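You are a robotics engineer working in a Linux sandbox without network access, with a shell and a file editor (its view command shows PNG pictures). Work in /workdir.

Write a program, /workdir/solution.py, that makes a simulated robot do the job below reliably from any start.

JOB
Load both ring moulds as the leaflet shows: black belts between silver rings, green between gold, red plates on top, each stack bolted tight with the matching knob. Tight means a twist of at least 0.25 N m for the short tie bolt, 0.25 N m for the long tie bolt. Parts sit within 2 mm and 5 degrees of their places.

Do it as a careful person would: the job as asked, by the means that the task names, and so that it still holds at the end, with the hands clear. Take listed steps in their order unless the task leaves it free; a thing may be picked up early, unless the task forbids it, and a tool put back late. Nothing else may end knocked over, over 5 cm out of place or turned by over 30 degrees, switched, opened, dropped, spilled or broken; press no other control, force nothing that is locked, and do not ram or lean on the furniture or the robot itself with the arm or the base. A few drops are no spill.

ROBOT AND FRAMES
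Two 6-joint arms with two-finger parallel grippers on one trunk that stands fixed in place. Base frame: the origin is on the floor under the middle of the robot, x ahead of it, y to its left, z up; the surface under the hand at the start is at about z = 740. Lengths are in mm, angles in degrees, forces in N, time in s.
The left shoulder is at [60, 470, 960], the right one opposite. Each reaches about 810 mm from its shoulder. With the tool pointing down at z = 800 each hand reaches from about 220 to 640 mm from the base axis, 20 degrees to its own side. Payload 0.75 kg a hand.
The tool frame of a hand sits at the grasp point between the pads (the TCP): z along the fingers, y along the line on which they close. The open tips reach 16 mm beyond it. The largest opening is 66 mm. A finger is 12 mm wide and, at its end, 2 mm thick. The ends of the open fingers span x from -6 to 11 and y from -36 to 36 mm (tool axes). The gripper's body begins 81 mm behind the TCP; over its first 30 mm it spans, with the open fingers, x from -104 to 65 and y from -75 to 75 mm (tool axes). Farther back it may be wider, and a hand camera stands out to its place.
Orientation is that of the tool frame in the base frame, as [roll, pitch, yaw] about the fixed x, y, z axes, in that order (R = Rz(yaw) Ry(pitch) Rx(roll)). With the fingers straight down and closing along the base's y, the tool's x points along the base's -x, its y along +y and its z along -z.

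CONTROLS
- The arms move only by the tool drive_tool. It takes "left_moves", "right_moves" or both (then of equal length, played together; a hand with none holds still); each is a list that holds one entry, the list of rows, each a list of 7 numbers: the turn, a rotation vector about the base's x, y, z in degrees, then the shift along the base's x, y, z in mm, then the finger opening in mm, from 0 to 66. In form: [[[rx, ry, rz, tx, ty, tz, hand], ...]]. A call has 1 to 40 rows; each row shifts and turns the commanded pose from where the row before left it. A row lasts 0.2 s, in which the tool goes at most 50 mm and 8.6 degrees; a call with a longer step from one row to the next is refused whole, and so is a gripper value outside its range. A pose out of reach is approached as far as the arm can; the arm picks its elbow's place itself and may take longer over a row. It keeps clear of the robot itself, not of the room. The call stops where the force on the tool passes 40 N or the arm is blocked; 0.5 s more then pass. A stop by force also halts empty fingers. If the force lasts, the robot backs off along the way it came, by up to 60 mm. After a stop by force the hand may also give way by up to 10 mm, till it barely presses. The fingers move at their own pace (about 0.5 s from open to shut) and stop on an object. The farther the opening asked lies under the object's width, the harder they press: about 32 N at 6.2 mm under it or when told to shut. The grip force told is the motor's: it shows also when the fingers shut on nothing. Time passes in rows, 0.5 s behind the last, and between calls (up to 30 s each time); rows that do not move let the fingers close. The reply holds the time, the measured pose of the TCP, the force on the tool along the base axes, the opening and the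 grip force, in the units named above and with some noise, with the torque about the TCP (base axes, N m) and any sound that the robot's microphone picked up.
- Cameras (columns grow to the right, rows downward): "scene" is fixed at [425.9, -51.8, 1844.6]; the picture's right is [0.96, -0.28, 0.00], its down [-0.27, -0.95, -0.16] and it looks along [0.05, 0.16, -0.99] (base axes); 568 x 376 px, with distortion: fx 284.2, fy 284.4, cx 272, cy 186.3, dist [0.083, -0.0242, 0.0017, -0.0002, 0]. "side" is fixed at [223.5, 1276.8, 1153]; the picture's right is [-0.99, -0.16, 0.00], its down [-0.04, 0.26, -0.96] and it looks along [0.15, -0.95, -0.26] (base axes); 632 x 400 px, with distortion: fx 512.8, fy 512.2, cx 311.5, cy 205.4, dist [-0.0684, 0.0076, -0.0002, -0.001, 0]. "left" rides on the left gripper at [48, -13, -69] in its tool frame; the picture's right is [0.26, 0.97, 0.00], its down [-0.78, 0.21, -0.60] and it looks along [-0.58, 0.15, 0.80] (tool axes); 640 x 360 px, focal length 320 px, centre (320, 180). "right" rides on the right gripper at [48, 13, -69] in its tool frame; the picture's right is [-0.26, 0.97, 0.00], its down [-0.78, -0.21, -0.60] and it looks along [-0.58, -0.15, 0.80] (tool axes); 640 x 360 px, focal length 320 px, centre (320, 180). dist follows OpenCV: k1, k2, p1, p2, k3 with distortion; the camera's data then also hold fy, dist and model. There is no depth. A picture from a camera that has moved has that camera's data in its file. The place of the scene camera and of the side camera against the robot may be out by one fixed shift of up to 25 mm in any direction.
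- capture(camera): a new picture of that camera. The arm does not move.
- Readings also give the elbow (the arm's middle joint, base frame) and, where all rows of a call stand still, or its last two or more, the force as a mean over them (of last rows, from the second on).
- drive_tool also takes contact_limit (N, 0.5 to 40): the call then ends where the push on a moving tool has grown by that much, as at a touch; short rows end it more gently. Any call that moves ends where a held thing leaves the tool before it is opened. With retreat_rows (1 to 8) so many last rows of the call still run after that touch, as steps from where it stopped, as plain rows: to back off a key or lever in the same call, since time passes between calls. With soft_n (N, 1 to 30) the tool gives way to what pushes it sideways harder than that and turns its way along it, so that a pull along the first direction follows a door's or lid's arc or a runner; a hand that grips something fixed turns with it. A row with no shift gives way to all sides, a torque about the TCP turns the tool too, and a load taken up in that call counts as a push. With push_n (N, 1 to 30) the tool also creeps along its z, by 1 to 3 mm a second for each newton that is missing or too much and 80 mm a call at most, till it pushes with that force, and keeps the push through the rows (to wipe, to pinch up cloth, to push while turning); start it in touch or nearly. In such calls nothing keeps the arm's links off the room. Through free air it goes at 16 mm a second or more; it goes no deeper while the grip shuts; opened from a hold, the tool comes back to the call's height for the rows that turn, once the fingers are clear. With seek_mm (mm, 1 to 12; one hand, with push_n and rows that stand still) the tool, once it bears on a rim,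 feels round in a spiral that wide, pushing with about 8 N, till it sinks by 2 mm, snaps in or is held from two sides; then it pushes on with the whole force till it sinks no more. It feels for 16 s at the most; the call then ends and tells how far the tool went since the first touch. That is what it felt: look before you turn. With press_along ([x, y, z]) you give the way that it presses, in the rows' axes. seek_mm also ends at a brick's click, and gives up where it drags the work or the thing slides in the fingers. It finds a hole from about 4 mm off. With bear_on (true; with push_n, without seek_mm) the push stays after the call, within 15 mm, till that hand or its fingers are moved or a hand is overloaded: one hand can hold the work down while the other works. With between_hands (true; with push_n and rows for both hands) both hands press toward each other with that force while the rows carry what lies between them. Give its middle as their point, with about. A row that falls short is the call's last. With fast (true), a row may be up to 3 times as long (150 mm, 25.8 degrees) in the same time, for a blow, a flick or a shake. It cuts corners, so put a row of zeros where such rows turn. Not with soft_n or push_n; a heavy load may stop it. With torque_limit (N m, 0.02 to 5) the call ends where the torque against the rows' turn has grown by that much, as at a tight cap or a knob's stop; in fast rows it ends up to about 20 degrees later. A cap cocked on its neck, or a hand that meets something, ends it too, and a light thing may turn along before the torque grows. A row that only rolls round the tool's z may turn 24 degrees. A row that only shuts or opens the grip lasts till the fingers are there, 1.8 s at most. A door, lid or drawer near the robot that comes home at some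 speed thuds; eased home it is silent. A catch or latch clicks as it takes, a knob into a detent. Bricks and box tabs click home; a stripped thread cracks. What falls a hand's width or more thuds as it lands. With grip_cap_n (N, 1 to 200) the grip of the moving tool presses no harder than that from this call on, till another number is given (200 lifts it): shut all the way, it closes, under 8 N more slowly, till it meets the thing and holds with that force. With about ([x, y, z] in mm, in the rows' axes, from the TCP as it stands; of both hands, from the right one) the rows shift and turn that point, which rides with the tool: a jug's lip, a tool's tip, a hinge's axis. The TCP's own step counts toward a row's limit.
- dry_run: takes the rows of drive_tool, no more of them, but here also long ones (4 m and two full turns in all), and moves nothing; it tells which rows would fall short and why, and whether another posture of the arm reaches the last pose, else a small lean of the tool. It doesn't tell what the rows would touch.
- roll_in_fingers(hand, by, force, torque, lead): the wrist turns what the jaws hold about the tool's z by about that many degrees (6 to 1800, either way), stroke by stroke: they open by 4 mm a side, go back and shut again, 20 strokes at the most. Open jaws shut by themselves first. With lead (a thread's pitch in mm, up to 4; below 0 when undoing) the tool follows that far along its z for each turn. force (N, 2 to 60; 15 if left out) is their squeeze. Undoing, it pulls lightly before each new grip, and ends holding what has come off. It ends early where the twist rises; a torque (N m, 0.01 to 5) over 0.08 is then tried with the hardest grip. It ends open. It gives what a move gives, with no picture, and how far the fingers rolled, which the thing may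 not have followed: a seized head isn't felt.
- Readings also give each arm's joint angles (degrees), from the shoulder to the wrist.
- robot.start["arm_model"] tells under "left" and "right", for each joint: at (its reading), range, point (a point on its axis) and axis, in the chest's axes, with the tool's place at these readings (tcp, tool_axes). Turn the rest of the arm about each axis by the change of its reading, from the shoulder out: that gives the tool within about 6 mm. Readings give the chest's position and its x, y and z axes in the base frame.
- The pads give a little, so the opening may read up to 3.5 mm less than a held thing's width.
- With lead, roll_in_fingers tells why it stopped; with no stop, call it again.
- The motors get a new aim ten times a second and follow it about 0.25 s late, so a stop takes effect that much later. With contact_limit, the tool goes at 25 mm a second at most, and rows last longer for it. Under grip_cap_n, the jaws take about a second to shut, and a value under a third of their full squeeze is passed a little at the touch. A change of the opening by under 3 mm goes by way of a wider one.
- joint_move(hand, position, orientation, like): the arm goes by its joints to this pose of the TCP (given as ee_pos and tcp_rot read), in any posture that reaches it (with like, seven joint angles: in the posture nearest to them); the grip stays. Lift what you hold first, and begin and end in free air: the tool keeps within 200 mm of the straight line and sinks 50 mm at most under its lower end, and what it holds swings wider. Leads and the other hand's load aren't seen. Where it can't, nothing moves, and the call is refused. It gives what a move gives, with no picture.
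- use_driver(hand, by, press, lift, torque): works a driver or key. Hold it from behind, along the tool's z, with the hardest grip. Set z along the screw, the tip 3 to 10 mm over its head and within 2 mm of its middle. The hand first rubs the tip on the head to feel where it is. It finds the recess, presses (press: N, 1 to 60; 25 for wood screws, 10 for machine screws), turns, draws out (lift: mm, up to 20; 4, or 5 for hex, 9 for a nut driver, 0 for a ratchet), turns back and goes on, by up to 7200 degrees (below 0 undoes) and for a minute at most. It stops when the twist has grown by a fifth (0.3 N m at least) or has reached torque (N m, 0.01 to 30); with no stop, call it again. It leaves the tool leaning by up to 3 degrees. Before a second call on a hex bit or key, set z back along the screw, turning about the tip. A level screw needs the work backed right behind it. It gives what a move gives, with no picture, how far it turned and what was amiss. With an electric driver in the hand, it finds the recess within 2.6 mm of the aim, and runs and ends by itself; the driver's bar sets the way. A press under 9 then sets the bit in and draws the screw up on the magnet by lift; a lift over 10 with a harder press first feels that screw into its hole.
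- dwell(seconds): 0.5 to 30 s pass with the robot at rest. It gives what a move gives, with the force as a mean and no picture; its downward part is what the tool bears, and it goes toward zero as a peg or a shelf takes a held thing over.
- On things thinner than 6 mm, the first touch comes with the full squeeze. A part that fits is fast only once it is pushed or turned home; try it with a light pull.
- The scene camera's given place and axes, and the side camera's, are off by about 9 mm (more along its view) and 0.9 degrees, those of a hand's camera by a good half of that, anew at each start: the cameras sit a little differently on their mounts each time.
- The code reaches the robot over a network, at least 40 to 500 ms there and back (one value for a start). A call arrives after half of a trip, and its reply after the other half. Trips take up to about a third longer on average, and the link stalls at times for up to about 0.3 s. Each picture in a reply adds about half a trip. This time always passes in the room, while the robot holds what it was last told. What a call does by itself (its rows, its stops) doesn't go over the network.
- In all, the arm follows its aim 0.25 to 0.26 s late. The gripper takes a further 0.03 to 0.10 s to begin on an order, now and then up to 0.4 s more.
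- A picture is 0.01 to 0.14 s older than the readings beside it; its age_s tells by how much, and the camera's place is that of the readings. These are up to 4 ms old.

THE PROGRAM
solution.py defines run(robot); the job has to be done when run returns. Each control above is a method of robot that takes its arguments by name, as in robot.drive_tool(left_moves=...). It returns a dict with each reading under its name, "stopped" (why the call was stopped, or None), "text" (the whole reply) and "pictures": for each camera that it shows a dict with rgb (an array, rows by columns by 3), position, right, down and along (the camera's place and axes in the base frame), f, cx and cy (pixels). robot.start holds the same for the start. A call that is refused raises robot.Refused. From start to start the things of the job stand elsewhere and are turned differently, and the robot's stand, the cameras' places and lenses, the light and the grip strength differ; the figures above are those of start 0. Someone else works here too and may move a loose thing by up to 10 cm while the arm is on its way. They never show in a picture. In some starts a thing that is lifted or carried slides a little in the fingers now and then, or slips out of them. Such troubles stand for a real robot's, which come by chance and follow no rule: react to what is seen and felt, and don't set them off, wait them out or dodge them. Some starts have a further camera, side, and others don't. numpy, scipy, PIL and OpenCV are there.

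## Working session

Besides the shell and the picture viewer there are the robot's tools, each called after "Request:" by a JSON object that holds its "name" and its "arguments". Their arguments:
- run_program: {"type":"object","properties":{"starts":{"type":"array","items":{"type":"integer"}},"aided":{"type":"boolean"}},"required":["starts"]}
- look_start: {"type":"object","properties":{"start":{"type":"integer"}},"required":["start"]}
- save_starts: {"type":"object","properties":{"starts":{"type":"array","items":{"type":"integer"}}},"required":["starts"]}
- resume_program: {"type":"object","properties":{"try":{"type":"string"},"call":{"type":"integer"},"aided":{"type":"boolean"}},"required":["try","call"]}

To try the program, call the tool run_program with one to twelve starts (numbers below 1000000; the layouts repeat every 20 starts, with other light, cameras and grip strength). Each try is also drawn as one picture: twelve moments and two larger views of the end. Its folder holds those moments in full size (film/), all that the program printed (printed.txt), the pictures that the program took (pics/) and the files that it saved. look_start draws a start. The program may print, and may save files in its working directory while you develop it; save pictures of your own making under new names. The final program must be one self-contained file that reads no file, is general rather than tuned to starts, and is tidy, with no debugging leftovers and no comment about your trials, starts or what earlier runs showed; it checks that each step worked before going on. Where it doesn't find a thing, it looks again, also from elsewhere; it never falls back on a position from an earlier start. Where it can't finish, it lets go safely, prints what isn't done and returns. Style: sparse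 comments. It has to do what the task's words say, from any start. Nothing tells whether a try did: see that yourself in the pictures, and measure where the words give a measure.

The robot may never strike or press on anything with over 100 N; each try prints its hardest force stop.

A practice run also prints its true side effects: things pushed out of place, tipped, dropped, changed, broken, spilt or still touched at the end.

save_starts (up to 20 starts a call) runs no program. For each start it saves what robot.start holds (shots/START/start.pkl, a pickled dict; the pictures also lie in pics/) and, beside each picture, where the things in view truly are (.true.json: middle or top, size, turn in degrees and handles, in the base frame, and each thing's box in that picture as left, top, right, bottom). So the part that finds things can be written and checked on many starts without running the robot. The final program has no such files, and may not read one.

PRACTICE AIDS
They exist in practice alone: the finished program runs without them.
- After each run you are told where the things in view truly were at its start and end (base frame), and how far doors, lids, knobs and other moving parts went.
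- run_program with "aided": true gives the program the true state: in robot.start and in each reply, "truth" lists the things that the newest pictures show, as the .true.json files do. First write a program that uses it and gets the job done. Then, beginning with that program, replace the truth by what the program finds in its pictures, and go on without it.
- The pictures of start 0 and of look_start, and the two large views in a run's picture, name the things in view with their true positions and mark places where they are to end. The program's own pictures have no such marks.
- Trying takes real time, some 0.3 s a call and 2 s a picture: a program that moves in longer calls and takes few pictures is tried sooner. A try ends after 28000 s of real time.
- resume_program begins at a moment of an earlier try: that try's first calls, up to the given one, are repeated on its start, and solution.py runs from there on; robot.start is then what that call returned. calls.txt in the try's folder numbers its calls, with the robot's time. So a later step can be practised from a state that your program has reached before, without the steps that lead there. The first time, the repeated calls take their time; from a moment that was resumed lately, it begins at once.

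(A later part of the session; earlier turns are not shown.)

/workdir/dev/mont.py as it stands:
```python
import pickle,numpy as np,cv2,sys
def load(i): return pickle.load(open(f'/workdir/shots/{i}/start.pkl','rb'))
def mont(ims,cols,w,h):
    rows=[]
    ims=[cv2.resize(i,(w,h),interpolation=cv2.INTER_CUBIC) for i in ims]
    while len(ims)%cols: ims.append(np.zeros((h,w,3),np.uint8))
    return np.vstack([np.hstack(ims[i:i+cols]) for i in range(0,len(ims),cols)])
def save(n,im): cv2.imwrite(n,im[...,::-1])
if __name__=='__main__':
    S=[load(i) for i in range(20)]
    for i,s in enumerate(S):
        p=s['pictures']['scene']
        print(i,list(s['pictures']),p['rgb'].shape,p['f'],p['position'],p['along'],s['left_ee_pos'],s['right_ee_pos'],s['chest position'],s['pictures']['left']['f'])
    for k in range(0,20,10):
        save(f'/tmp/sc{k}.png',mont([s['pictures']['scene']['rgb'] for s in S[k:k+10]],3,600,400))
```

Request:
{"name": "run_program", "arguments": {"starts": [0], "aided": true}}

```text
start 0: the program ran to its end; ended at 44 s after 44 calls; force stops 1, the hardest at 40 N; side effects: none; picture: runs/002_start0/film.png
truly, at the start (base frame, mm): narrow raw belt middle [371.0, 432.0, 744.0], turned -168.0 degrees; narrow mould ring middle [372.0, -79.0, 749.0], turned -73.0 degrees; narrow raw belt middle [673.0, -210.0, 744.0], turned -69.0 degrees; narrow mould ring middle [509.0, -252.0, 749.0], turned -96.0 degrees; narrow raw belt middle [389.0, 242.0, 744.0], turned -64.0 degrees; narrow mould ring middle [604.0, -126.0, 749.0], turned -89.0 degrees; narrow raw belt middle [396.0, 141.0, 744.0], turned -94.0 degrees; closing plate middle [493.0, 315.0, 749.0], turned -106.0 degrees; wide raw belt middle [576.0, 205.0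, 746.0], turned -96.0 degrees; wide mould ring middle [520.0, -349.0, 752.0], turned -69.0 degrees; wide raw belt middle [503.0, 433.0, 746.0], turned -84.0 degrees; wide mould ring middle [376.0, -223.0, 752.0], turned -91.0 degrees; wide raw belt middle [417.0, -326.0, 746.0], turned -72.0 degrees; wide mould ring middle [503.0, -121.0, 752.0], turned -118.0 degrees; wide raw belt middle [584.0, 294.0, 746.0], turned -92.0 degrees; closing plate middle [386.0, 336.0, 749.0], turned -64.0 degrees
truly, at the end (base frame, mm): narrow raw belt middle [371.0, 432.0, 744.0], turned -168.0 degrees; narrow mould ring middle [372.0, -79.0, 749.0], turned -73.0 degrees; narrow raw belt middle [673.0, -210.0, 744.0], turned -69.0 degrees; narrow mould ring middle [509.0, -252.0, 749.0], turned -96.0 degrees; narrow raw belt middle [389.0, 242.0, 744.0], turned -64.0 degrees; narrow mould ring middle [604.0, -126.0, 749.0], turned -89.0 degrees; narrow raw belt middle [396.0, 141.0, 744.0], turned -94.0 degrees; closing plate middle [493.0, 315.0, 749.0], turned -106.0 degrees; wide raw belt middle [576.0, 205.0, 746.0], turned -96.0 degrees; wide mould ring middle [520.0, -349.0, 752.0], turned -69.0 degrees; wide raw belt middle [503.0, 433.0, 746.0], turned -84.0 degrees; wide mould ring middle [376.0, -223.0, 752.0], turned -91.0 degrees; wide raw belt middle [417.0, -326.0, 746.0], turned -72.0 degrees; wide mould ring middle [503.0, -121.0, 752.0], turned -118.0 degrees; wide raw belt middle [584.0, 294.0, 746.0], turned -92.0 degrees; closing plate middle [386.0, 336.0, 749.0], turned -64.0 degrees
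, 19.9] None []
left [500.  90. 860.] [180.   0. 180.] -> [474.7, 206.1, 948.7] [178.0, -2.6, 179.8] [9.6, -5.9, 0.2] [32.6, 31.0, 0.0, 66.4, -0.3, 86.0, 32.3] None []
left [530.  90. 800.] [180.   0. 180.] -> [500.6, 208.4, 897.0] [178.3, -2.4, 179.8] [-8.3, 4.5, -0.6] [30.8, 37.5, 0.0, 65.1, -0.3, 80.4, 30.6] None []
left [493. 315. 820.] [180.   0. 180.] -> [465.9, 431.0, 912.4] [179.0, -3.0, 180.0] [9.1, -0.6, -1.5] [5.8, 16.6, 0.0, 96.6, -0.7, 69.8, 6.1] None []
left [493. 315. 790.] [180.   0. 180.] -> [465.6, 431.4, 891.4] [179.2, -1.6, 179.8] [1.0, -0.3, 2.5] [5.8, 17.4, 0.0, 99.8, -0.7, 64.5, 5.8] None []
left [493. 315. 920.] [180.   0. 180.] -> [466.0, 431.6, 1007.3] [178.9, -3.5, 179.9] [0.6, 0.4, -4.0] [5.8, 12.3, 0.0, 84.1, -0.7, 87.2, 5.7] None []
left [560. 410. 900.] [180.   0. 180.] -> [530.9, 525.9, 996.0] [179.3, -2.2, 180.0] [-9.6, 0.0, -2.8] [-6.3, 25.2, 0.0, 66.8, -0.9, 90.2, -6.4] None []
left [500. 410. 830.] [180.  30. 180.] -> [472.8, 524.3, 923.5] [179.0, 26.9, 179.6] [7.3, 0.9, -0.9] [-9.1, 2.1, 0.0, 119.3, 6.3, 32.1, -13.8] None []
left [400. 410. 950.] [180.   0. 180.] -> [373.2, 523.3, 1044.4] [179.5, -3.2, 179.7] [-1.3, -1.0, -4.0] [-9.1, -5.8, 0.0, 99.7, -1.0, 89.2, -9.3] None []
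right [ 376. -223.  830.] [180.   0. 180.] -> [376.9, -221.0, 837.1] [179.5, -0.4, 180.0] [0.9, 0.2, 3.0] [37.9, 21.2, 0.0, 105.9, 0.8, 52.9, 37.3] None []
right [ 376. -223.  795.] [180.   0. 180.] -> [376.9, -220.7, 801.5] [179.5, -0.3, 179.9] [1.1, -0.2, 3.8] [37.9, 25.4, 0.0, 107.4, 0.9, 47.1, 37.3] None []
right [ 509. -252.  800.] [180.   0. 180.] -> [504.5, -252.3, 801.0] [179.8, -0.8, 179.8] [-7.1, -4.2, -0.1] [25.9, 39.9, 0.0, 80.4, 0.6, 60.3, 25.7] None []
right [ 450. -252.  810.] [180.  35. 180.] -> [448.5, -252.3, 805.8] [-179.1, 33.8, -179.4] [4.4, 4.0, -4.2] [38.4, 23.4, 0.0, 119.7, -66.1, 22.8, 97.4] None []
right [ 530. -320.  830.] [180.  35. 180.] -> [526.7, -318.0, 829.6] [180.0, 34.1, -179.8] [-5.2, -2.2, 1.7] [23.1, 24.0, 0.0, 111.7, -46.1, 17.6, 63.9] None []
right [ 500. -320.  930.] [180.   0. 180.] -> [497.1, -318.0, 930.9] [179.8, -0.7, -179.8] [-7.9, -2.8, -0.6] [19.0, 23.8, 0.0, 81.7, 0.4, 75.1, 18.7] None []
right [ 500. -320.  930.] [180.   0. 180.] -> [497.2, -318.1, 930.8] [179.9, -1.0, -179.8] [-7.4, -2.4, -2.2] [19.0, 24.0, 0.0, 81.3, 0.5, 75.6, 18.6] None []
right [ 500. -320.  930.] [180.   0. 180.] -> [498.0, -317.0, 930.4] [179.6, -0.7, -179.8] [0.8, 0.9, 1.7] [19.0, 24.1, 0.0, 81.3, 0.6, 75.3, 18.5] None []
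```

```bash
cd /workdir; ls runs/*/ runs/002_start0/pics | head -80; cut -c1-900 runs/002_start0/printed.txt | head -50; head -12 runs/002_start0/calls.txt | cut -c1-300
```

```text
runs/002_start0/:
calls.txt
film
film.png
log.pkl
pics
printed.txt
solution.py

runs/002_start0/pics:
000_left.json
000_left.png
000_right.json
000_right.png
000_scene.json
000_scene.png
000_side.json
000_side.png
002_right.json
002_right.png
005_left.json
005_left.png
007_left.json
007_left.png
009_left.json
009_left.png
011_left.json
011_left.png
014_left.json
014_left.png
016_left.json
016_left.png
018_left.json
018_left.png
021_left.json
021_left.png
023_left.json
023_left.png
027_left.json
027_left.png
029_left.json
029_left.png
033_right.json
033_right.png
035_right.json
035_right.png
037_right.json
037_right.png
040_right.json
040_right.png
042_right.json
042_right.png
044_right.json
044_right.png
047_right.json
047_right.png
049_right.json
049_right.png
050_scene.json
050_scene.png
051_side.json
051_side.png
[{'name': 'narrow raw belt', 'centre': [371.0, 432.0, 744.0], 'size': [57.0, 57.0, 8.0], 'yaw': -168.0, 'tilt': 0, 'foot_top_z': [740.0, 748.0]}, {'name': 'narrow mould ring', 'centre': [372.0, -79.0, 749.0], 'size': [59.0, 59.0, 19.0], 'yaw': -73.0, 'tilt': 0, 'foot_top_z': [740.0, 759.0]}, {'name': 'narrow raw belt', 'centre': [673.0, -210.0, 744.0], 'size': [57.0, 57.0, 8.0], 'yaw': -69.0, 'tilt': 0, 'foot_top_z': [740.0, 748.0]}, {'name': 'narrow mould ring', 'centre': [509.0, -252.0, 749.0], 'size': [59.0, 59.0, 19.0], 'yaw': -96.0, 'tilt': 0, 'foot_top_z': [740.0, 759.0]}, {'name': 'narrow raw belt', 'centre': [389.0, 242.0, 744.0], 'size': [57.0, 57.0, 8.0], 'yaw': -64.0, 'tilt': 0, 'foot_top_z': [740.0, 748.0]}, {'name': 'narrow mould ring', 'centre': [604.0, -126.0, 749.0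], 'size': [59.0, 59.0, 19.0], 'yaw': -89.0, 'tilt': 0, 'foot_top_z': [740.0, 759.0]}, {'name': 'narrow raw b
right [ 400. -250.  950.] [180.   0. 180.] -> [399.9, -248.4, 950.9] [-179.9, -0.8, 179.9] [6.1, 4.1, -0.7] [32.9, 12.3, 0.0, 95.1, 0.3, 73.3, 32.9] None []
clock: 2.6
left_ee_pos: [414.7, 363.9, 1006.0]
left_tcp_rot: [179.8, -1.0, 179.9]
left_wrist_force: [1.3, -0.7, 0.7]
left_mean force: [1.26, -0.46, 0.32]
left_moment: [0.01, 0.01, 0.0]
left_opening: 66.0
left_grip_force: 0.1
left_joint angles: [16.6, 3.6, 0.0, 96.0, 0.1, 81.4, 16.5]
left_elbow: [135.0, 448.1, 1256.1]
right_ee_pos: [399.9, -248.4, 950.9]
right_tcp_rot: [-179.9, -0.8, 179.9]
right_wrist_force: [6.1, 4.1, -0.7]
right_mean force: [6.85, 4.31, 0.1]
right_moment: [-0.09, 0.03, 0.0]
right_opening: 66.0
right_grip_force: 0.0
right_joint angles: [32.9, 12.3, 0.0, 95.1, 0.3, 73.3, 32.9]
right_elbow: [162.9, -404.1, 1240.0]
right joints allow a turn about the tool's z of: [140.0, -200.0]
chest position: [0.2, 0.0, 960.0]
chest axes: [[1.0, 0.0, 0.0], [0.0, 1.0, 0.0], [0.0, 0.0, 1.0]]
taken ['stopped', 'text', 'taken', 'truth', 'pictures']
left [560. 150. 980.] [180.  15. 180.] -> [558.2, 149.9, 977.8] [179.8, 14.9, 179.5] [-12.3, 9.2, -3.6] [35.7, 44.3, 0.0, 38.5, -8.7, 85.1, 35.0] None []
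left [650. 200. 960.] [180.  15. 180.] -> [600.6, 175.9, 969.4] [179.9, 15.4, 180.0] [-7.9, 5.5, -2.1] [31.1, 55.4, 0.0, 19.1, -8.0, 92.4, 29.8] None []
left [650.  60. 960.] [180.  15. 180.] -> [597.9, 173.0, 963.2] [179.5, 14.5, 179.7] [-6.2, 4.6, -0.4] [31.5, 57.2, 0.0, 16.5, -7.9, 94.1, 29.8] None []
left [620.  60. 860.] [180.  15. 180.] -> [594.1, 174.9, 944.9] [178.1, 12.2, 179.6] [-1.6, -0.6, -3.3] [31.5, 57.4, 0.0, 19.3, -7.8, 93.7, 30.0] stopped in row 1 (left hand): the force on the tool passed its limit at 40 N (the readings are from after the stop); the commanded pose is now the measured one []
left [620. 190. 860.] [180.  15. 180.] -> [597.0, 305.2, 944.3] [178.4, 11.8, 179.8] [13.7, -4.7, 1.3] [19.0, 36.3, 0.0, 58.8, -5.5, 74.3, 19.9] None []
left [500.  90. 860.] [180.   0. 180.] -> [474.7, 206.1, 948.7] [178.0, -2.6, 179.8] [9.6, -5.9, 0.2] [32.6, 31.0, 0.0, 66.4, -0.3, 86.0, 32.3] None []
left [530.  90. 800.] [180.   0. 180.] -> [500.6, 208.4, 897.0] [178.3, -2.4, 179.8] [-8.3, 4.5, -0.6] [30.8, 37.5, 0.0, 65.1, -0.3, 80.4, 30.6] None []
left [493. 315. 820.] [180.   0. 180.] -> [465.9, 431.0, 912.4] [179.0, -3.0, 180.0] [9.1, -0.6, -1.5] [5.8, 16.6, 0.0, 96.6, -0.7, 69.8, 6.1] None []
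left [493. 315. 790.] [180.   0. 180.] -> [465.6, 431.4, 891.4] [179.2, -1.6, 179.8] [1.0, -0.3, 2.5] [5.8, 17.4, 0.0, 99.8, -0.7, 64.5, 5.8] None []
left [493. 315. 920.] [180.   0. 180.] -> [466.0, 431.6, 1007.3] [178.9, -3.5, 179.9] [0.6, 0.4, -4.0] [5.8, 12.3, 0.0, 84.1, -0.7, 87.2, 5.7] None []
left [560. 410. 900.] [180.   0. 180.] -> [530.9, 525.9, 996.0] [179.3, -2.2, 180.0] [-9.6, 0.0, -2.8] [-6.3, 25.2, 0.0, 66.8, -0.9, 90.2, -6.4] None []
left [500. 410. 830.] [180.  30. 180.] -> [472.8, 524.3, 923.5] [179.0, 26.9, 179.6] [7.3, 0.9, -0.9] [-9.1, 2.1, 0.0, 119.3, 6.3, 32.1, -13.8] None []
left [400. 410. 950.] [180.   0. 180.] -> [373.2, 523.3, 1044.4] [179.5, -3.2, 179.7] [-1.3, -1.0, -4.0] [-9.1, -5.8, 0.0, 99.7, -1.0, 89.2, -9.3] None []
right [ 376. -223.  830.] [180.   0. 180.] -> [376.9, -221.0, 837.1] [179.5, -0.4, 180.0] [0.9, 0.2, 3.0] [37.9, 21.2, 0.0, 105.9, 0.8, 52.9, 37.3] None []
right [ 376. -223.  795.] [180.   0. 180.] -> [376.9, -220.7, 801.5] [179.5, -0.3, 179.9] [1.1, -0.2, 3.8] [37.9, 25.4, 0.0, 107.4, 0.9, 47.1, 37.3] None []
right [ 509. -252.  800.] [180.   0. 180.] -> [504.5, -252.3, 801.0] [179.8, -0.8, 179.8] [-7.1, -4.2, -0.1] [25.9, 39.9, 0.0, 80.4, 0.6, 60.3, 25.7] None []
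right [ 450. -252.  810.] [180.  35. 180.] -> [448.5, -252.3, 805.8] [-179.1, 33.8, -179.4] [4.4, 4.0, -4.2] [38.4, 23.4, 0.0, 119.7, -66.1, 22.8, 97.4] None []
right [ 530. -320.  830.] [180.  35. 180.] -> [526.7, -318.0, 829.6] [180.0, 34.1, -179.8] [-5.2, -2.2, 1.7] [23.1, 24.0, 0.0, 111.7, -46.1, 17.6, 63.9] None []
right [ 500. -320.  930.] [180.   0. 180.] -> [497.1, -318.0, 930.9] [179.8, -0.7, -179.8] [-7.9, -2.8, -0.6] [19.0, 23.8, 0.0, 81.7, 0.4, 75.1, 18.7] None []
right [ 500. -320.  930.] [180.   0. 180.] -> [497.2, -318.1, 930.8] [179.9, -1.0, -179.8] [-7.4, -2.4, -2.2] [19.0, 24.0, 0.0, 81.3, 0.5, 75.6, 18.6] None []
right [ 500. -320.  930.] [180.   0. 180.] -> [498.0, -317.0, 930.4] [179.6, -0.7, -179.8] [0.8, 0.9, 1.7] [19.0, 24.1, 0.0, 81.3, 0.6, 75.3, 18.5] None []
1 2.6 s drive_tool
2 2.7 s capture
3 5.5 s drive_tool
4 5.6 s capture
5 6.7 s drive_tool
6 6.8 s capture
7 7.8 s drive_tool
8 7.9 s capture
9 8.8 s drive_tool
10 8.9 s capture
11 10.8 s drive_tool
12 11.0 s capture
```

View /workdir/runs/002_start0/film.png

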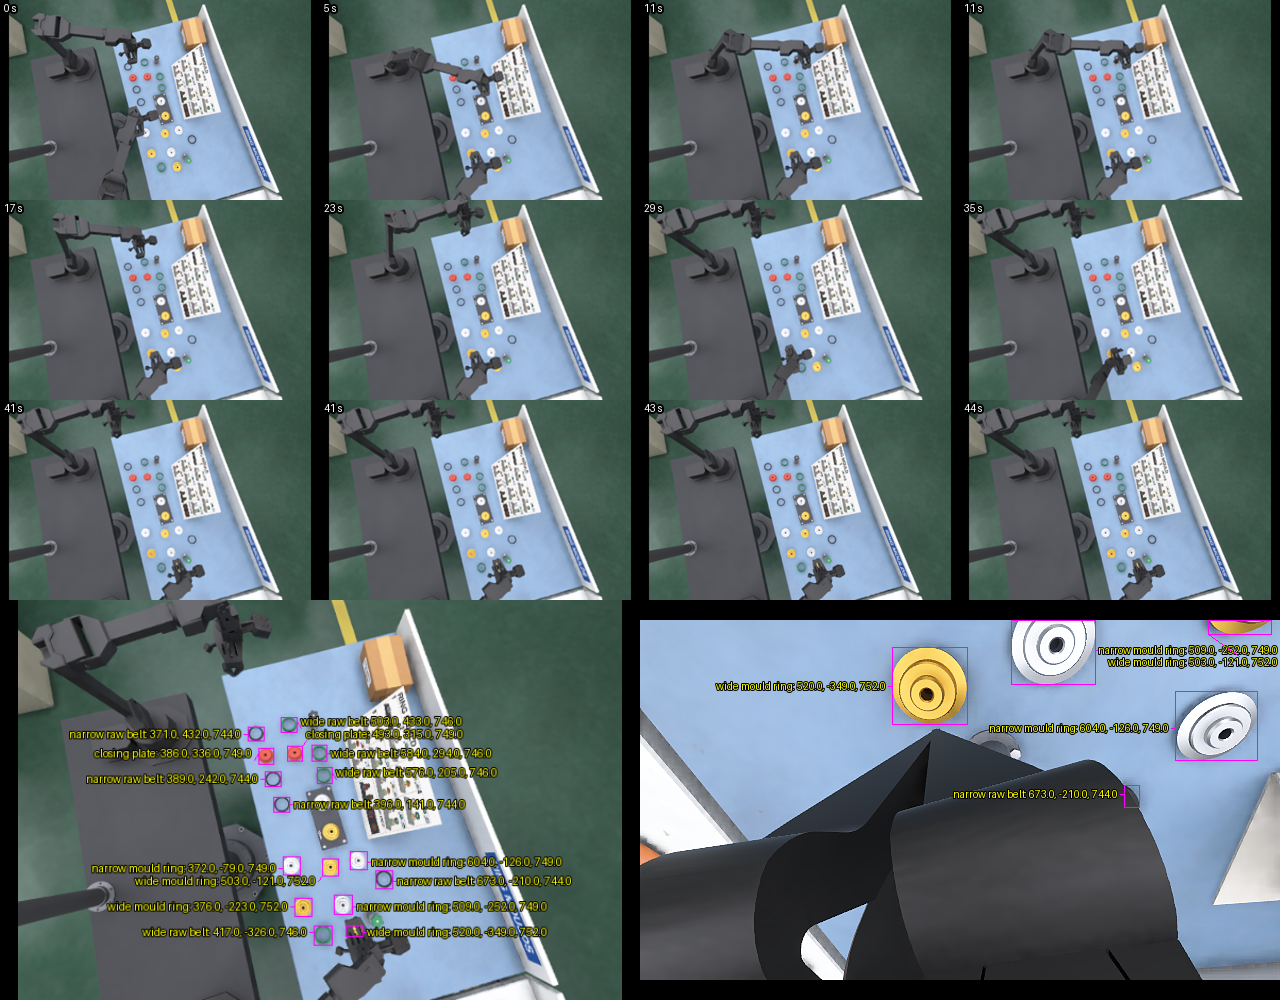

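```bash
cd /workdir; cat > dev/m.py <<'E'
#!/usr/bin/env python3
# usage: m.py out cols scale rot files...
import sys,cv2,numpy as np,os
out,cols,sc,rot=sys.argv[1],int(sys.argv[2]),float(sys.argv[3]),int(sys.argv[4])
ims=[]
for f in sys.argv[5:]:
    im=cv2.imread(f)
    if rot: im=im[::-1,::-1].copy()
    im=cv2.resize(im,(int(640*sc),int(360*sc)),interpolation=cv2.INTER_CUBIC if sc>1 else cv2.INTER_AREA)
    cv2.putText(im,os.path.basename(f)[:-4],(4,14),0,0.5,(0,255,255),1)
    ims.append(im)
while len(ims)%cols: ims.append(np.zeros_like(ims[0]))
cv2.imwrite(out,np.vstack([np.hstack(ims[i:i+cols]) for i in range(0,len(ims),cols)]))
E
chmod +x dev/m.py; P=runs/002_start0/pics; dev/m.py /tmp/a.png 2 1.4 1 $P/005_left.png $P/007_left.png $P/016_left.png $P/018_left.png;  dev/m.py /tmp/b.png 2 1.3 0 $P/03[357]_right.png $P/04[027]_right.png
```

```text
(no output)
```

View /tmp/a.png

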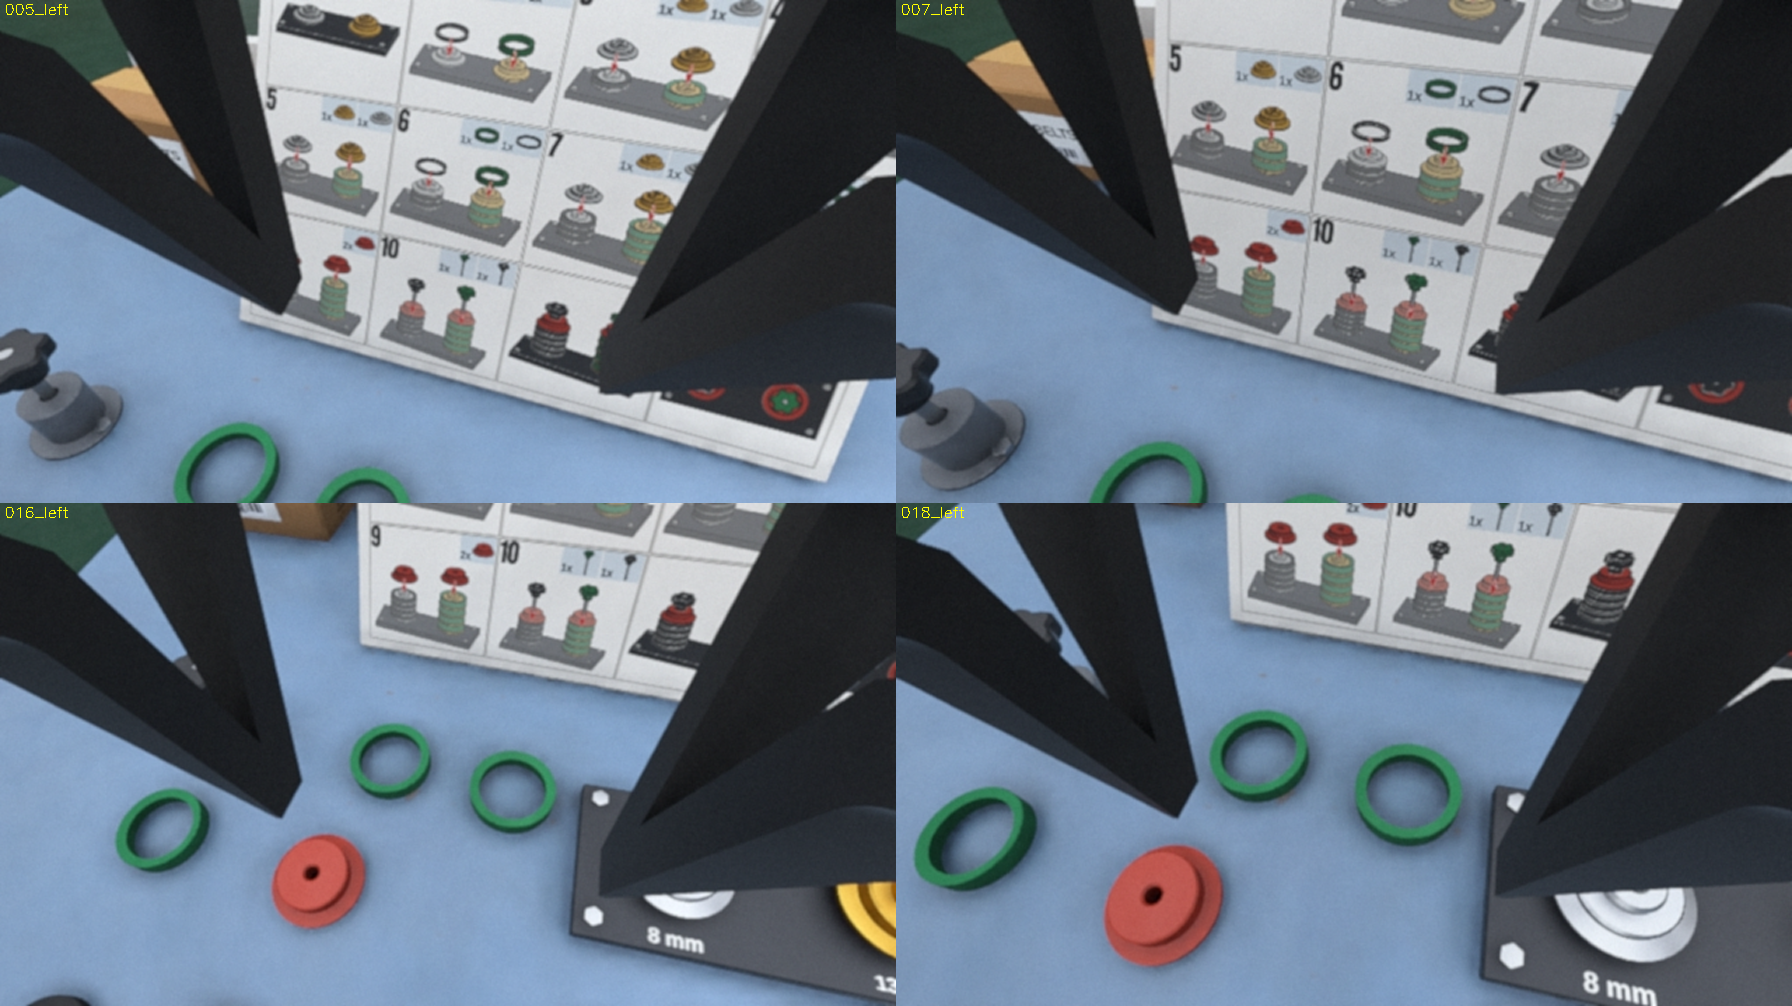

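View /tmp/b.png

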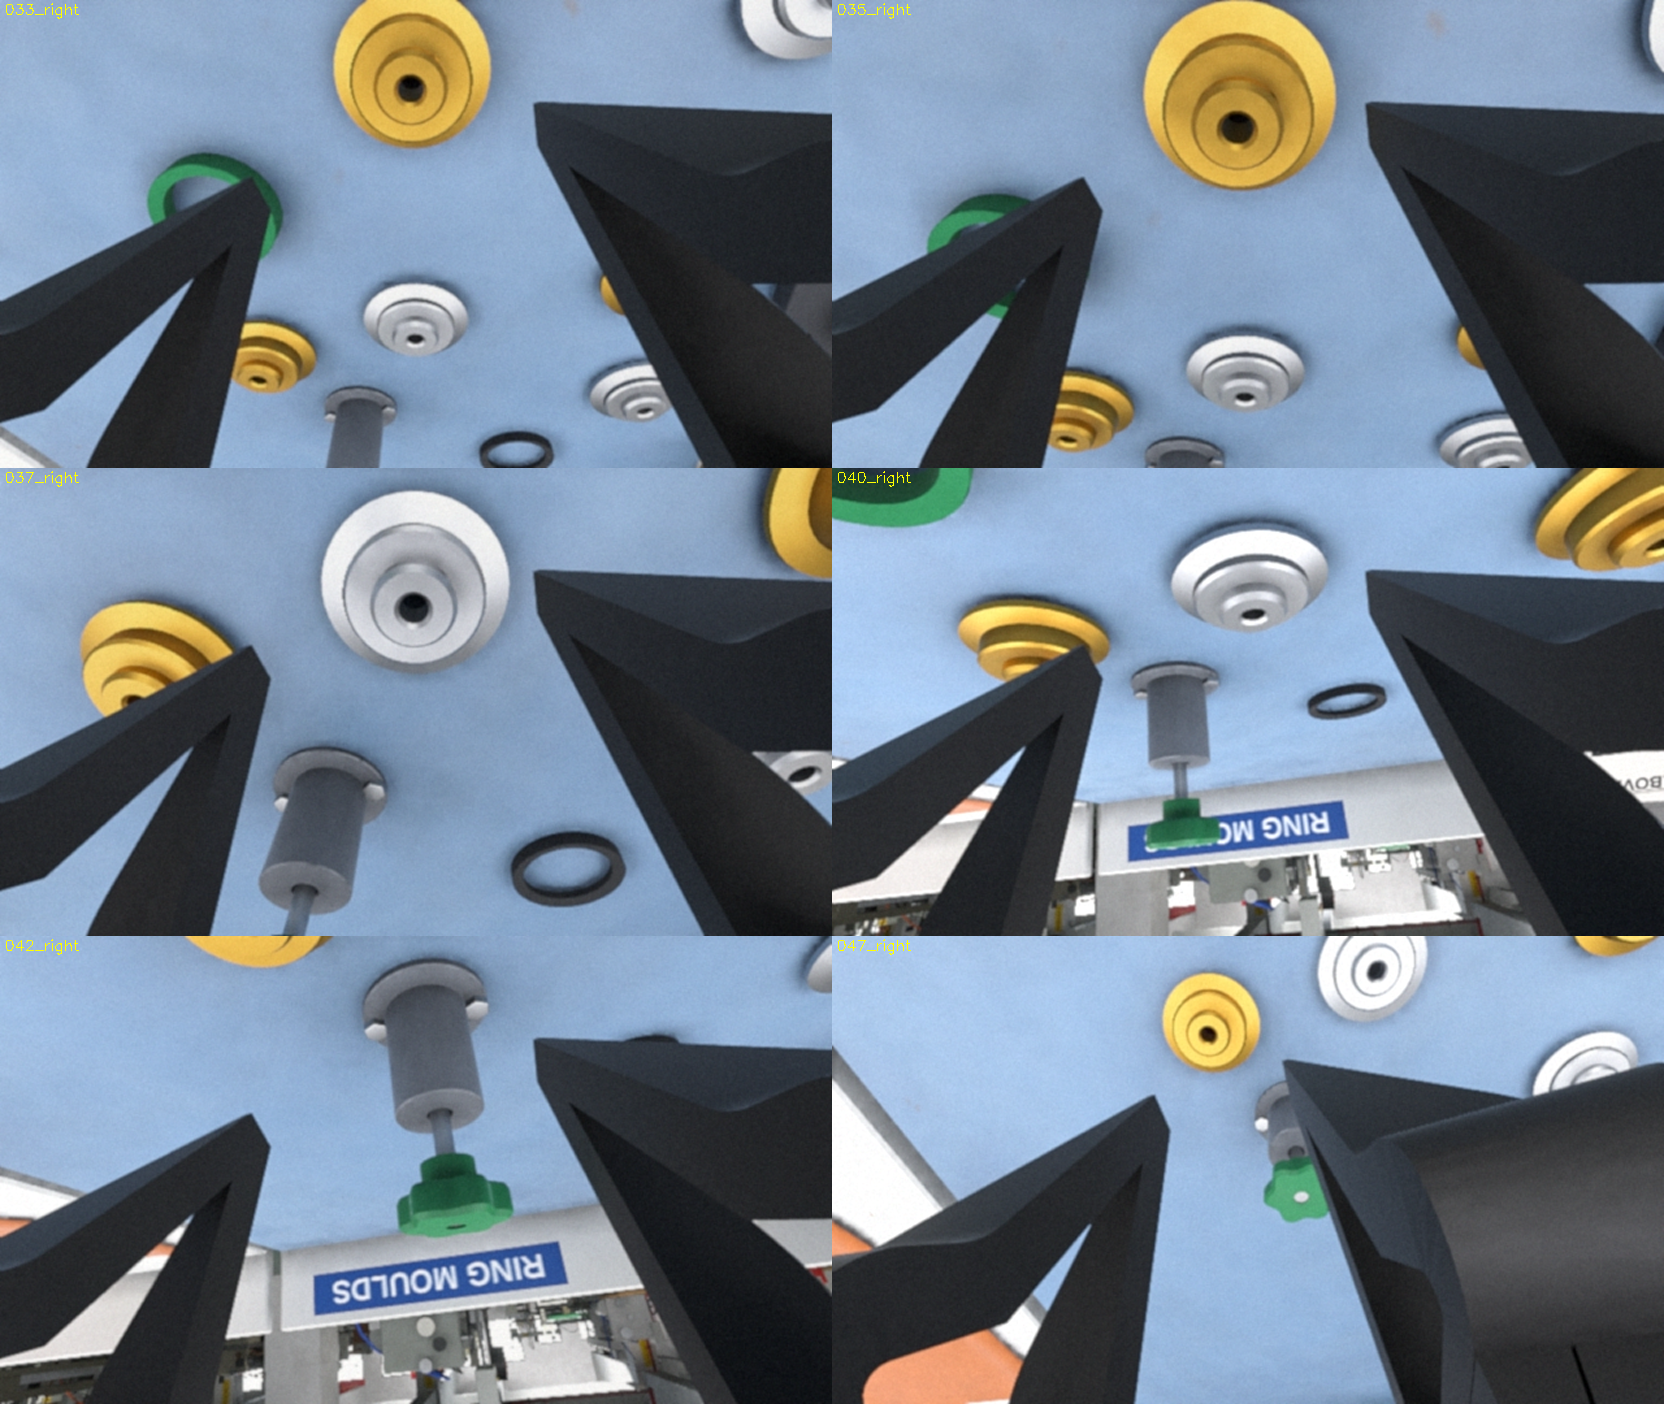

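```bash
cd /workdir
cat > dev/moulds.py <<'E'
import sys; sys.path.insert(0,'/workdir/dev')
from mont import *
import json,glob
def proj(p,X):
    R=np.array([p['right'],p['down'],p['along']]); c=(X-p['position'])@R.T
    K=np.array([[p['f'],0,p['cx']],[0,p.get('fy',p['f']),p['cy']],[0,0,1]])
    return cv2.projectPoints(c.reshape(-1,1,3),np.zeros(3),np.zeros(3),K,np.array(p.get('dist',np.zeros(5)),float))[0].reshape(-1,2)
def truth(i):
    T={}
    for f in glob.glob(f'/workdir/shots/{i}/pics/*.true.json'):
        for t in json.load(open(f))['things']: T[(t['name'],tuple(t['centre']))]=t
    return list(T.values())
if __name__=='__main__':
  ims=[]
  for i in range(20):
    s=load(i);p=s['pictures']['scene']
    xs=np.arange(850,200,-2.5);ys=np.arange(560,-560,-2.5)
    X=np.stack([*np.meshgrid(xs,ys,indexing='ij'),np.full((len(xs),len(ys)),760.)],-1)
    uv=proj(p,X.reshape(-1,3)).reshape(len(xs),len(ys),2).astype(np.float32)
    im=cv2.remap(p['rgb'],uv[...,0],uv[...,1],cv2.INTER_LINEAR)
    for sy in(470,-470):
        for r,c in((600,(0,255,0)),(700,(255,255,0)),(750,(255,0,0))):
            cv2.circle(im,(int((560-sy)/2.5),int((850-60)/2.5)),int(r/2.5),c,1)
    cv2.putText(im,str(i),(4,14),0,0.5,(255,0,255),2)
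    ims.append(im)
  save('/tmp/a.png',mont(ims,4,448,260))
E
python3 dev/moulds.py; python3 -c "
import cv2,numpy as np
a=cv2.imread('shots/2/pics/000_side.png');b=cv2.imread('shots/0/pics/000_side.png');c=cv2.imread('runs/002_start0/pics/051_side.png')
cv2.imwrite('/tmp/b.png',cv2.resize(np.hstack([b[:200,200:450],c[:200,200:500]]),None,fx=3,fy=3,interpolation=cv2.INTER_CUBIC))"
```

```text
(no output)
```

View /tmp/a.png

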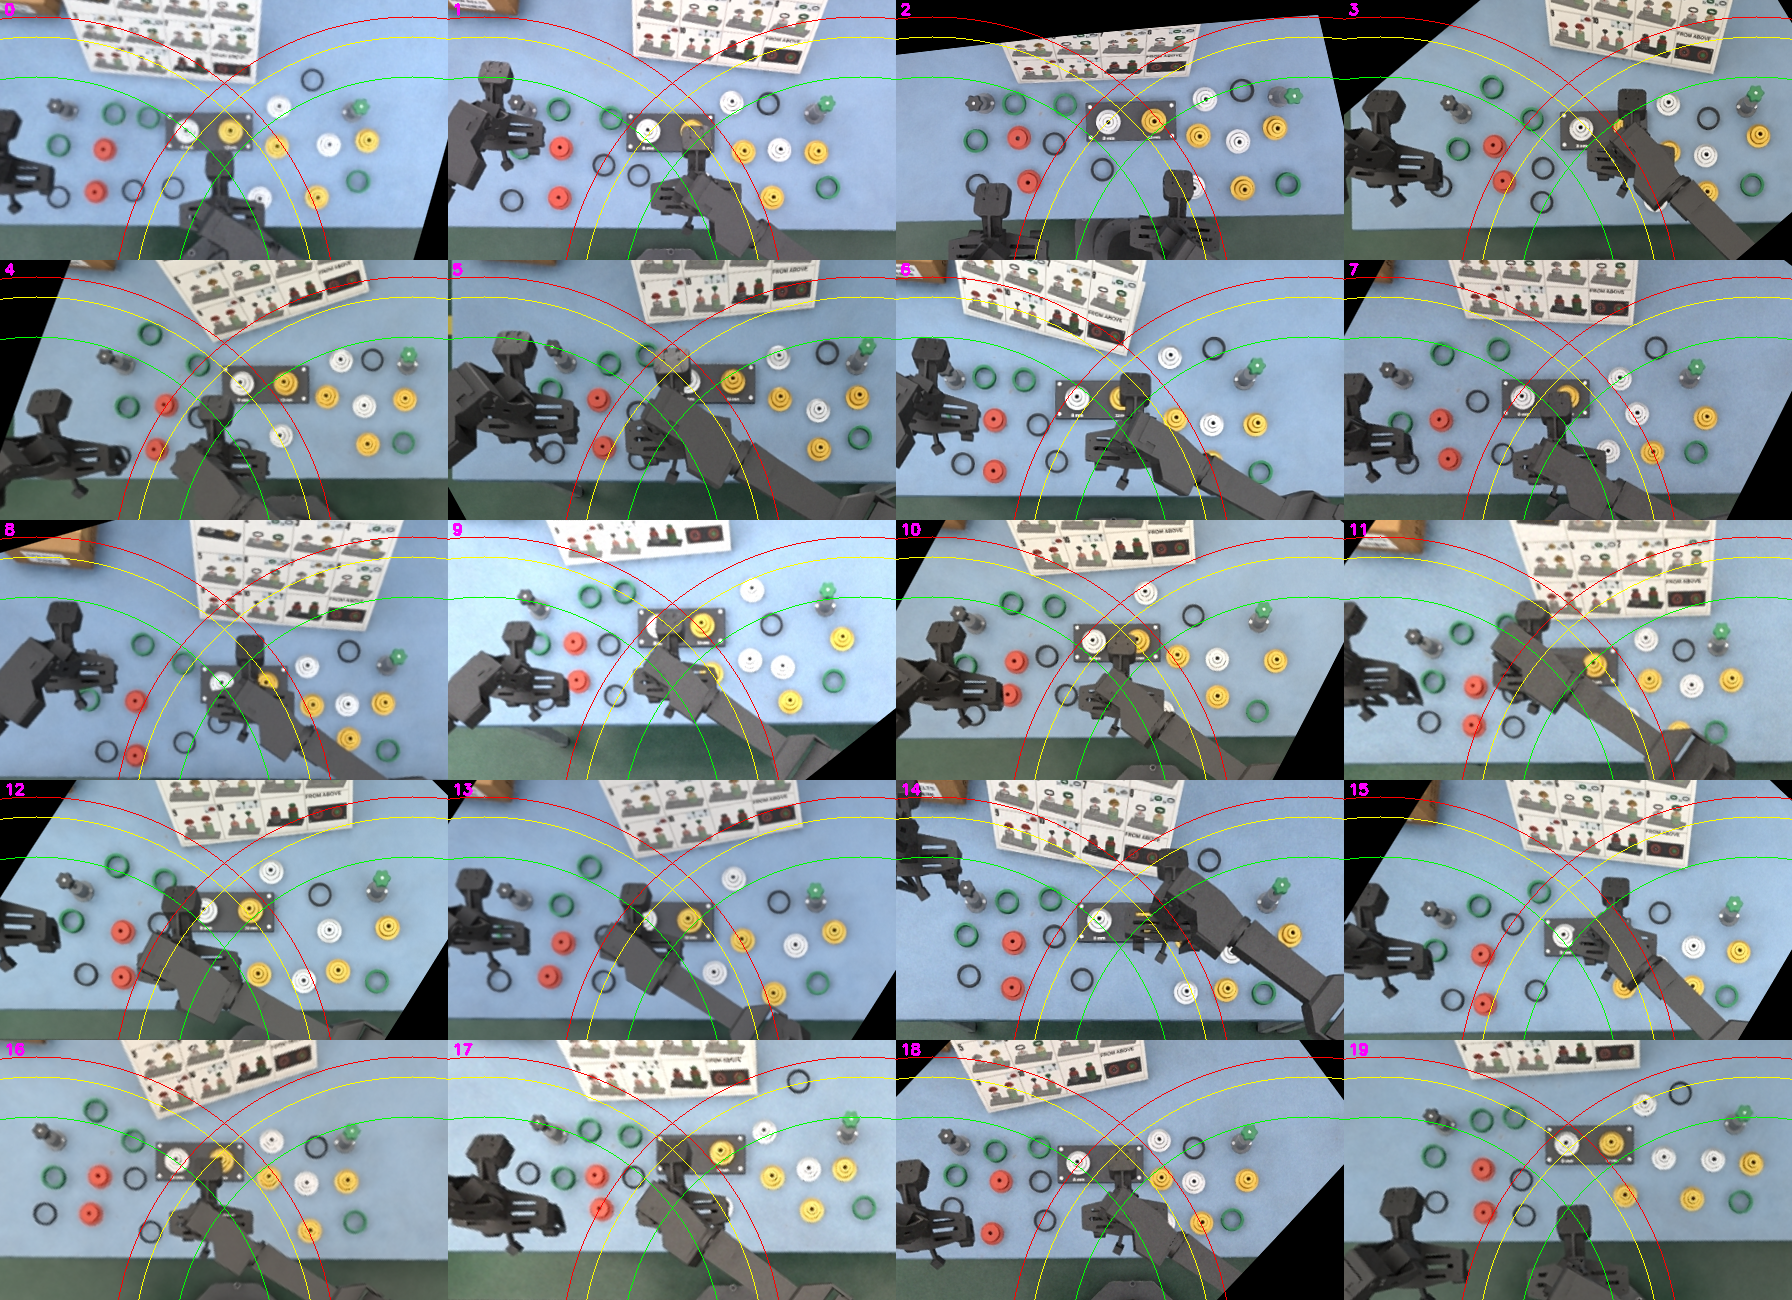

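View /tmp/b.png

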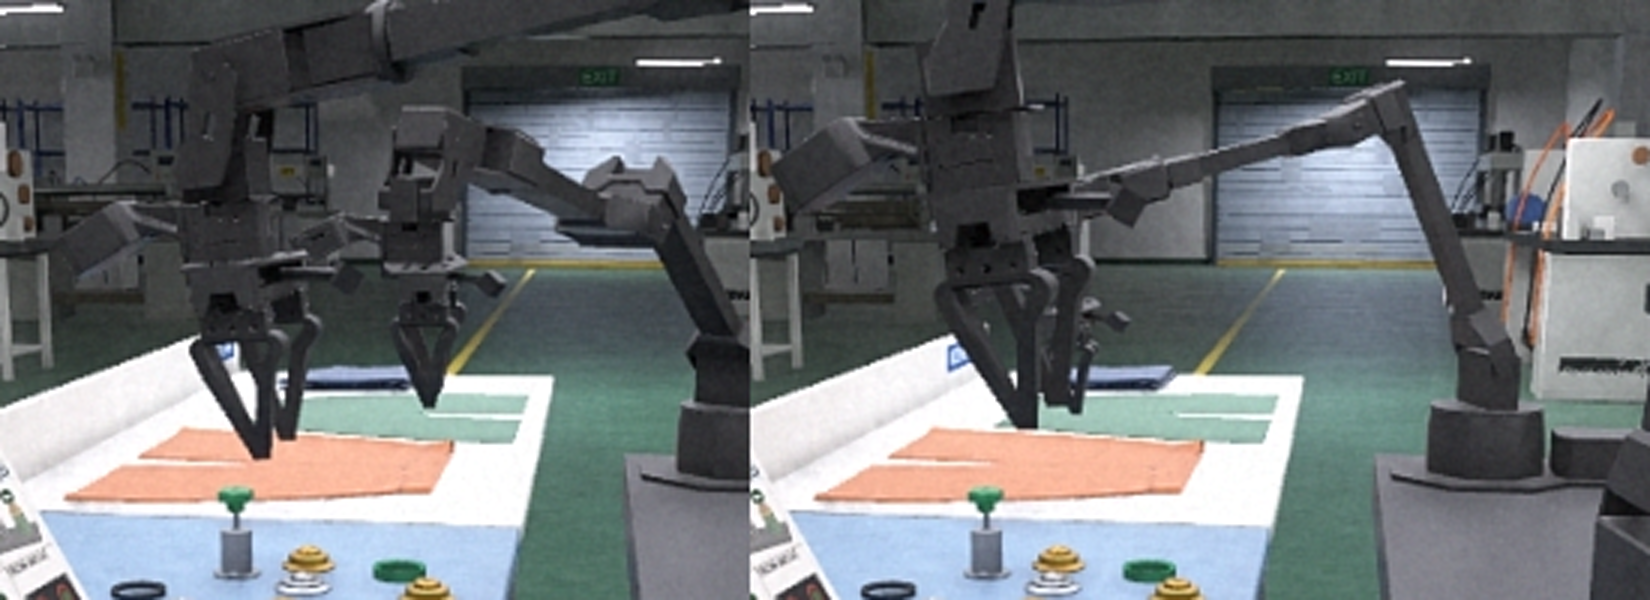

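```bash
cd /workdir; cat > dev/exp_base.py <<'E'
import numpy as np, pickle, time
from scipy.spatial.transform import Rotation as Rot
def rz(a):
    c,s=np.cos(np.radians(a)),np.sin(np.radians(a)); return np.array([[c,-s,0],[s,c,0],[0,0,1]])
def ry(a):
    c,s=np.cos(np.radians(a)),np.sin(np.radians(a)); return np.array([[c,0,s],[0,1,0],[-s,0,c]])
SH={'left':np.array([60,470,960.]),'right':np.array([60,-470,960.])}
TL=199.8
def fk(h,q):
    R=rz(q[0]); p=SH[h]+R@ry(q[1])@[59.55,0,300]; R=R@ry(q[1]+q[2]); p=p+R[:,2]*300
    R=R@rz(q[3])@ry(q[4])@rz(q[5]); return p+R[:,2]*TL,R
def ikp(h,p,tilt,spin=0):
    d=np.array(p)-SH[h]; r=np.hypot(*d[:2])-TL*np.sin(np.radians(tilt)); z=d[2]+TL*np.cos(np.radians(tilt))
    L=np.hypot(59.55,300); a0=np.degrees(np.arctan2(59.55,300)); D=np.hypot(r,z)
    assert D<604,(p,tilt,D)
    b=np.arccos((D*D-L*L-9e4)/(600*L)); u=np.degrees(np.arctan2(r,z)-np.arctan2(300*np.sin(b),L+300*np.cos(b)))
    q2=u-a0;q3=np.degrees(b)+a0
    return np.array([np.degrees(np.arctan2(d[1],d[0])),q2,q3,0,180-tilt-q2-q3,spin])
def qread(h,r):
    q=np.array(r[h+'_joint angles'])[[0,1,3,4,5,6]]
    return q*([-1,1,1,-1,1,-1] if h=='left' else 1)
class X:
    def __init__(s,robot):
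        s.robot=robot; s.r=robot.start; s.log=[]; s.op={'left':66,'right':66}; s.cmd={}; s.q={}
        for h in SH: s.sync(h)
    def sync(s,h):
        s.cmd[h]=(np.array(s.r[h+'_ee_pos']),Rot.from_euler('xyz',s.r[h+'_tcp_rot'],degrees=True).as_matrix()); s.q[h]=qread(h,s.r)
    def goq(s,h,q,op=None,still=2,tag='',step=35,**kw):
        if op is not None: s.op[h]=op
        q=np.array(q,float); q0=s.q[h]; p0,R0=s.cmd[h]; p,R=fk(h,q)
        n=int(max(np.linalg.norm(p-p0)/step,np.abs(q-q0).max()/4*35/step,np.degrees(Rot.from_matrix(R@R0.T).magnitude())/5))+1
        rows=[]
        for k in range(1,n+1):
            p,R=fk(h,q0+(q-q0)*k/n)
            rows.append([*Rot.from_matrix(R@R0.T).as_rotvec(degrees=True),*(p-p0),s.op[h]]); p0,R0=p,R
        rows+=[[0]*6+[s.op[h]]]*still
        t=time.time()
        for i in range(0,len(rows),40):
            s.r=s.robot.drive_tool(**{h+'_moves':[[[float(x) for x in w] for w in rows[i:i+40]]]},**kw)
            if s.r['stopped']: break
        s.cmd[h]=(p,R); s.q[h]=q
        s.log.append(dict(kind='move',h=h,tag=tag,qc=q,cmd=s.cmd[h],r=s.r,t=time.time()-t))
        if s.r['stopped']: print(tag,s.r['stopped']); s.sync(h)
        return s.r
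    def go(s,h,p,tilt,spin=0,**kw): return s.goq(h,ikp(h,p,tilt,spin),**kw)
    def cap(s,h,tag=''):
        t=time.time(); c=s.robot.capture(camera=h)
        s.log.append(dict(kind='pic',h=h,tag=tag,qc=s.q.get(h),r=s.r,pic=c['pictures'][h],truth=c.get('truth'),t=time.time()-t)); return c
    def save(s): pickle.dump(s.log,open('log.pkl','wb'))
E
cat dev/exp_base.py - > solution.py <<'E'
def run(robot):
    x=X(robot); rng=np.random.default_rng(0)
    try:
        for h,sg in(('left',1),('right',-1)): x.go(h,[330,sg*520,950],10)
        x.cap('scene')
        for h,sg in(('left',1),('right',-1)):
            x.go(h,[450,sg*300,930],15)
            for op in(66,55,42,22,8,66):
                x.go(h,[450,sg*300,930],15,op=op,still=4); x.cap(h,'op')
            for k in range(16):
                while True:
                    p=[rng.uniform(330,560),sg*rng.uniform(-30,260),rng.uniform(820,900)];t=rng.uniform(0,35)
                    try: q=ikp(h,p,t,rng.uniform(-30,30))
                    except AssertionError: continue
                    if q[4]>15: break
                q[3]=rng.uniform(-15,15)
                x.goq(h,q,still=3); x.cap(h,'cal')
            if h=='right':
                q0=ikp(h,[470,-60,815],25); x.goq(h,q0-1); x.goq(h,q0)
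                for j in range(6):
                    st=[.15,.15,.15,.3,.3,.4][j]
                    for i,k in enumerate([2,4,6,8,7,6,5,4,3,2,1,0,-1,-2,-3,-4,-6,-8,-10,-8,-6,-4,-2,0]):
                        q=q0.copy();q[j]+=k*st; x.goq(h,q,tag=f'j{j}',still=3)
                        if i in(1,3,11,15,18,22,23): x.cap(h,f'j{j}')
            x.go(h,[400,sg*250,930],10); x.go(h,[330,sg*520,950],10)
    finally: x.save()
E
```

```text
(no output)
```

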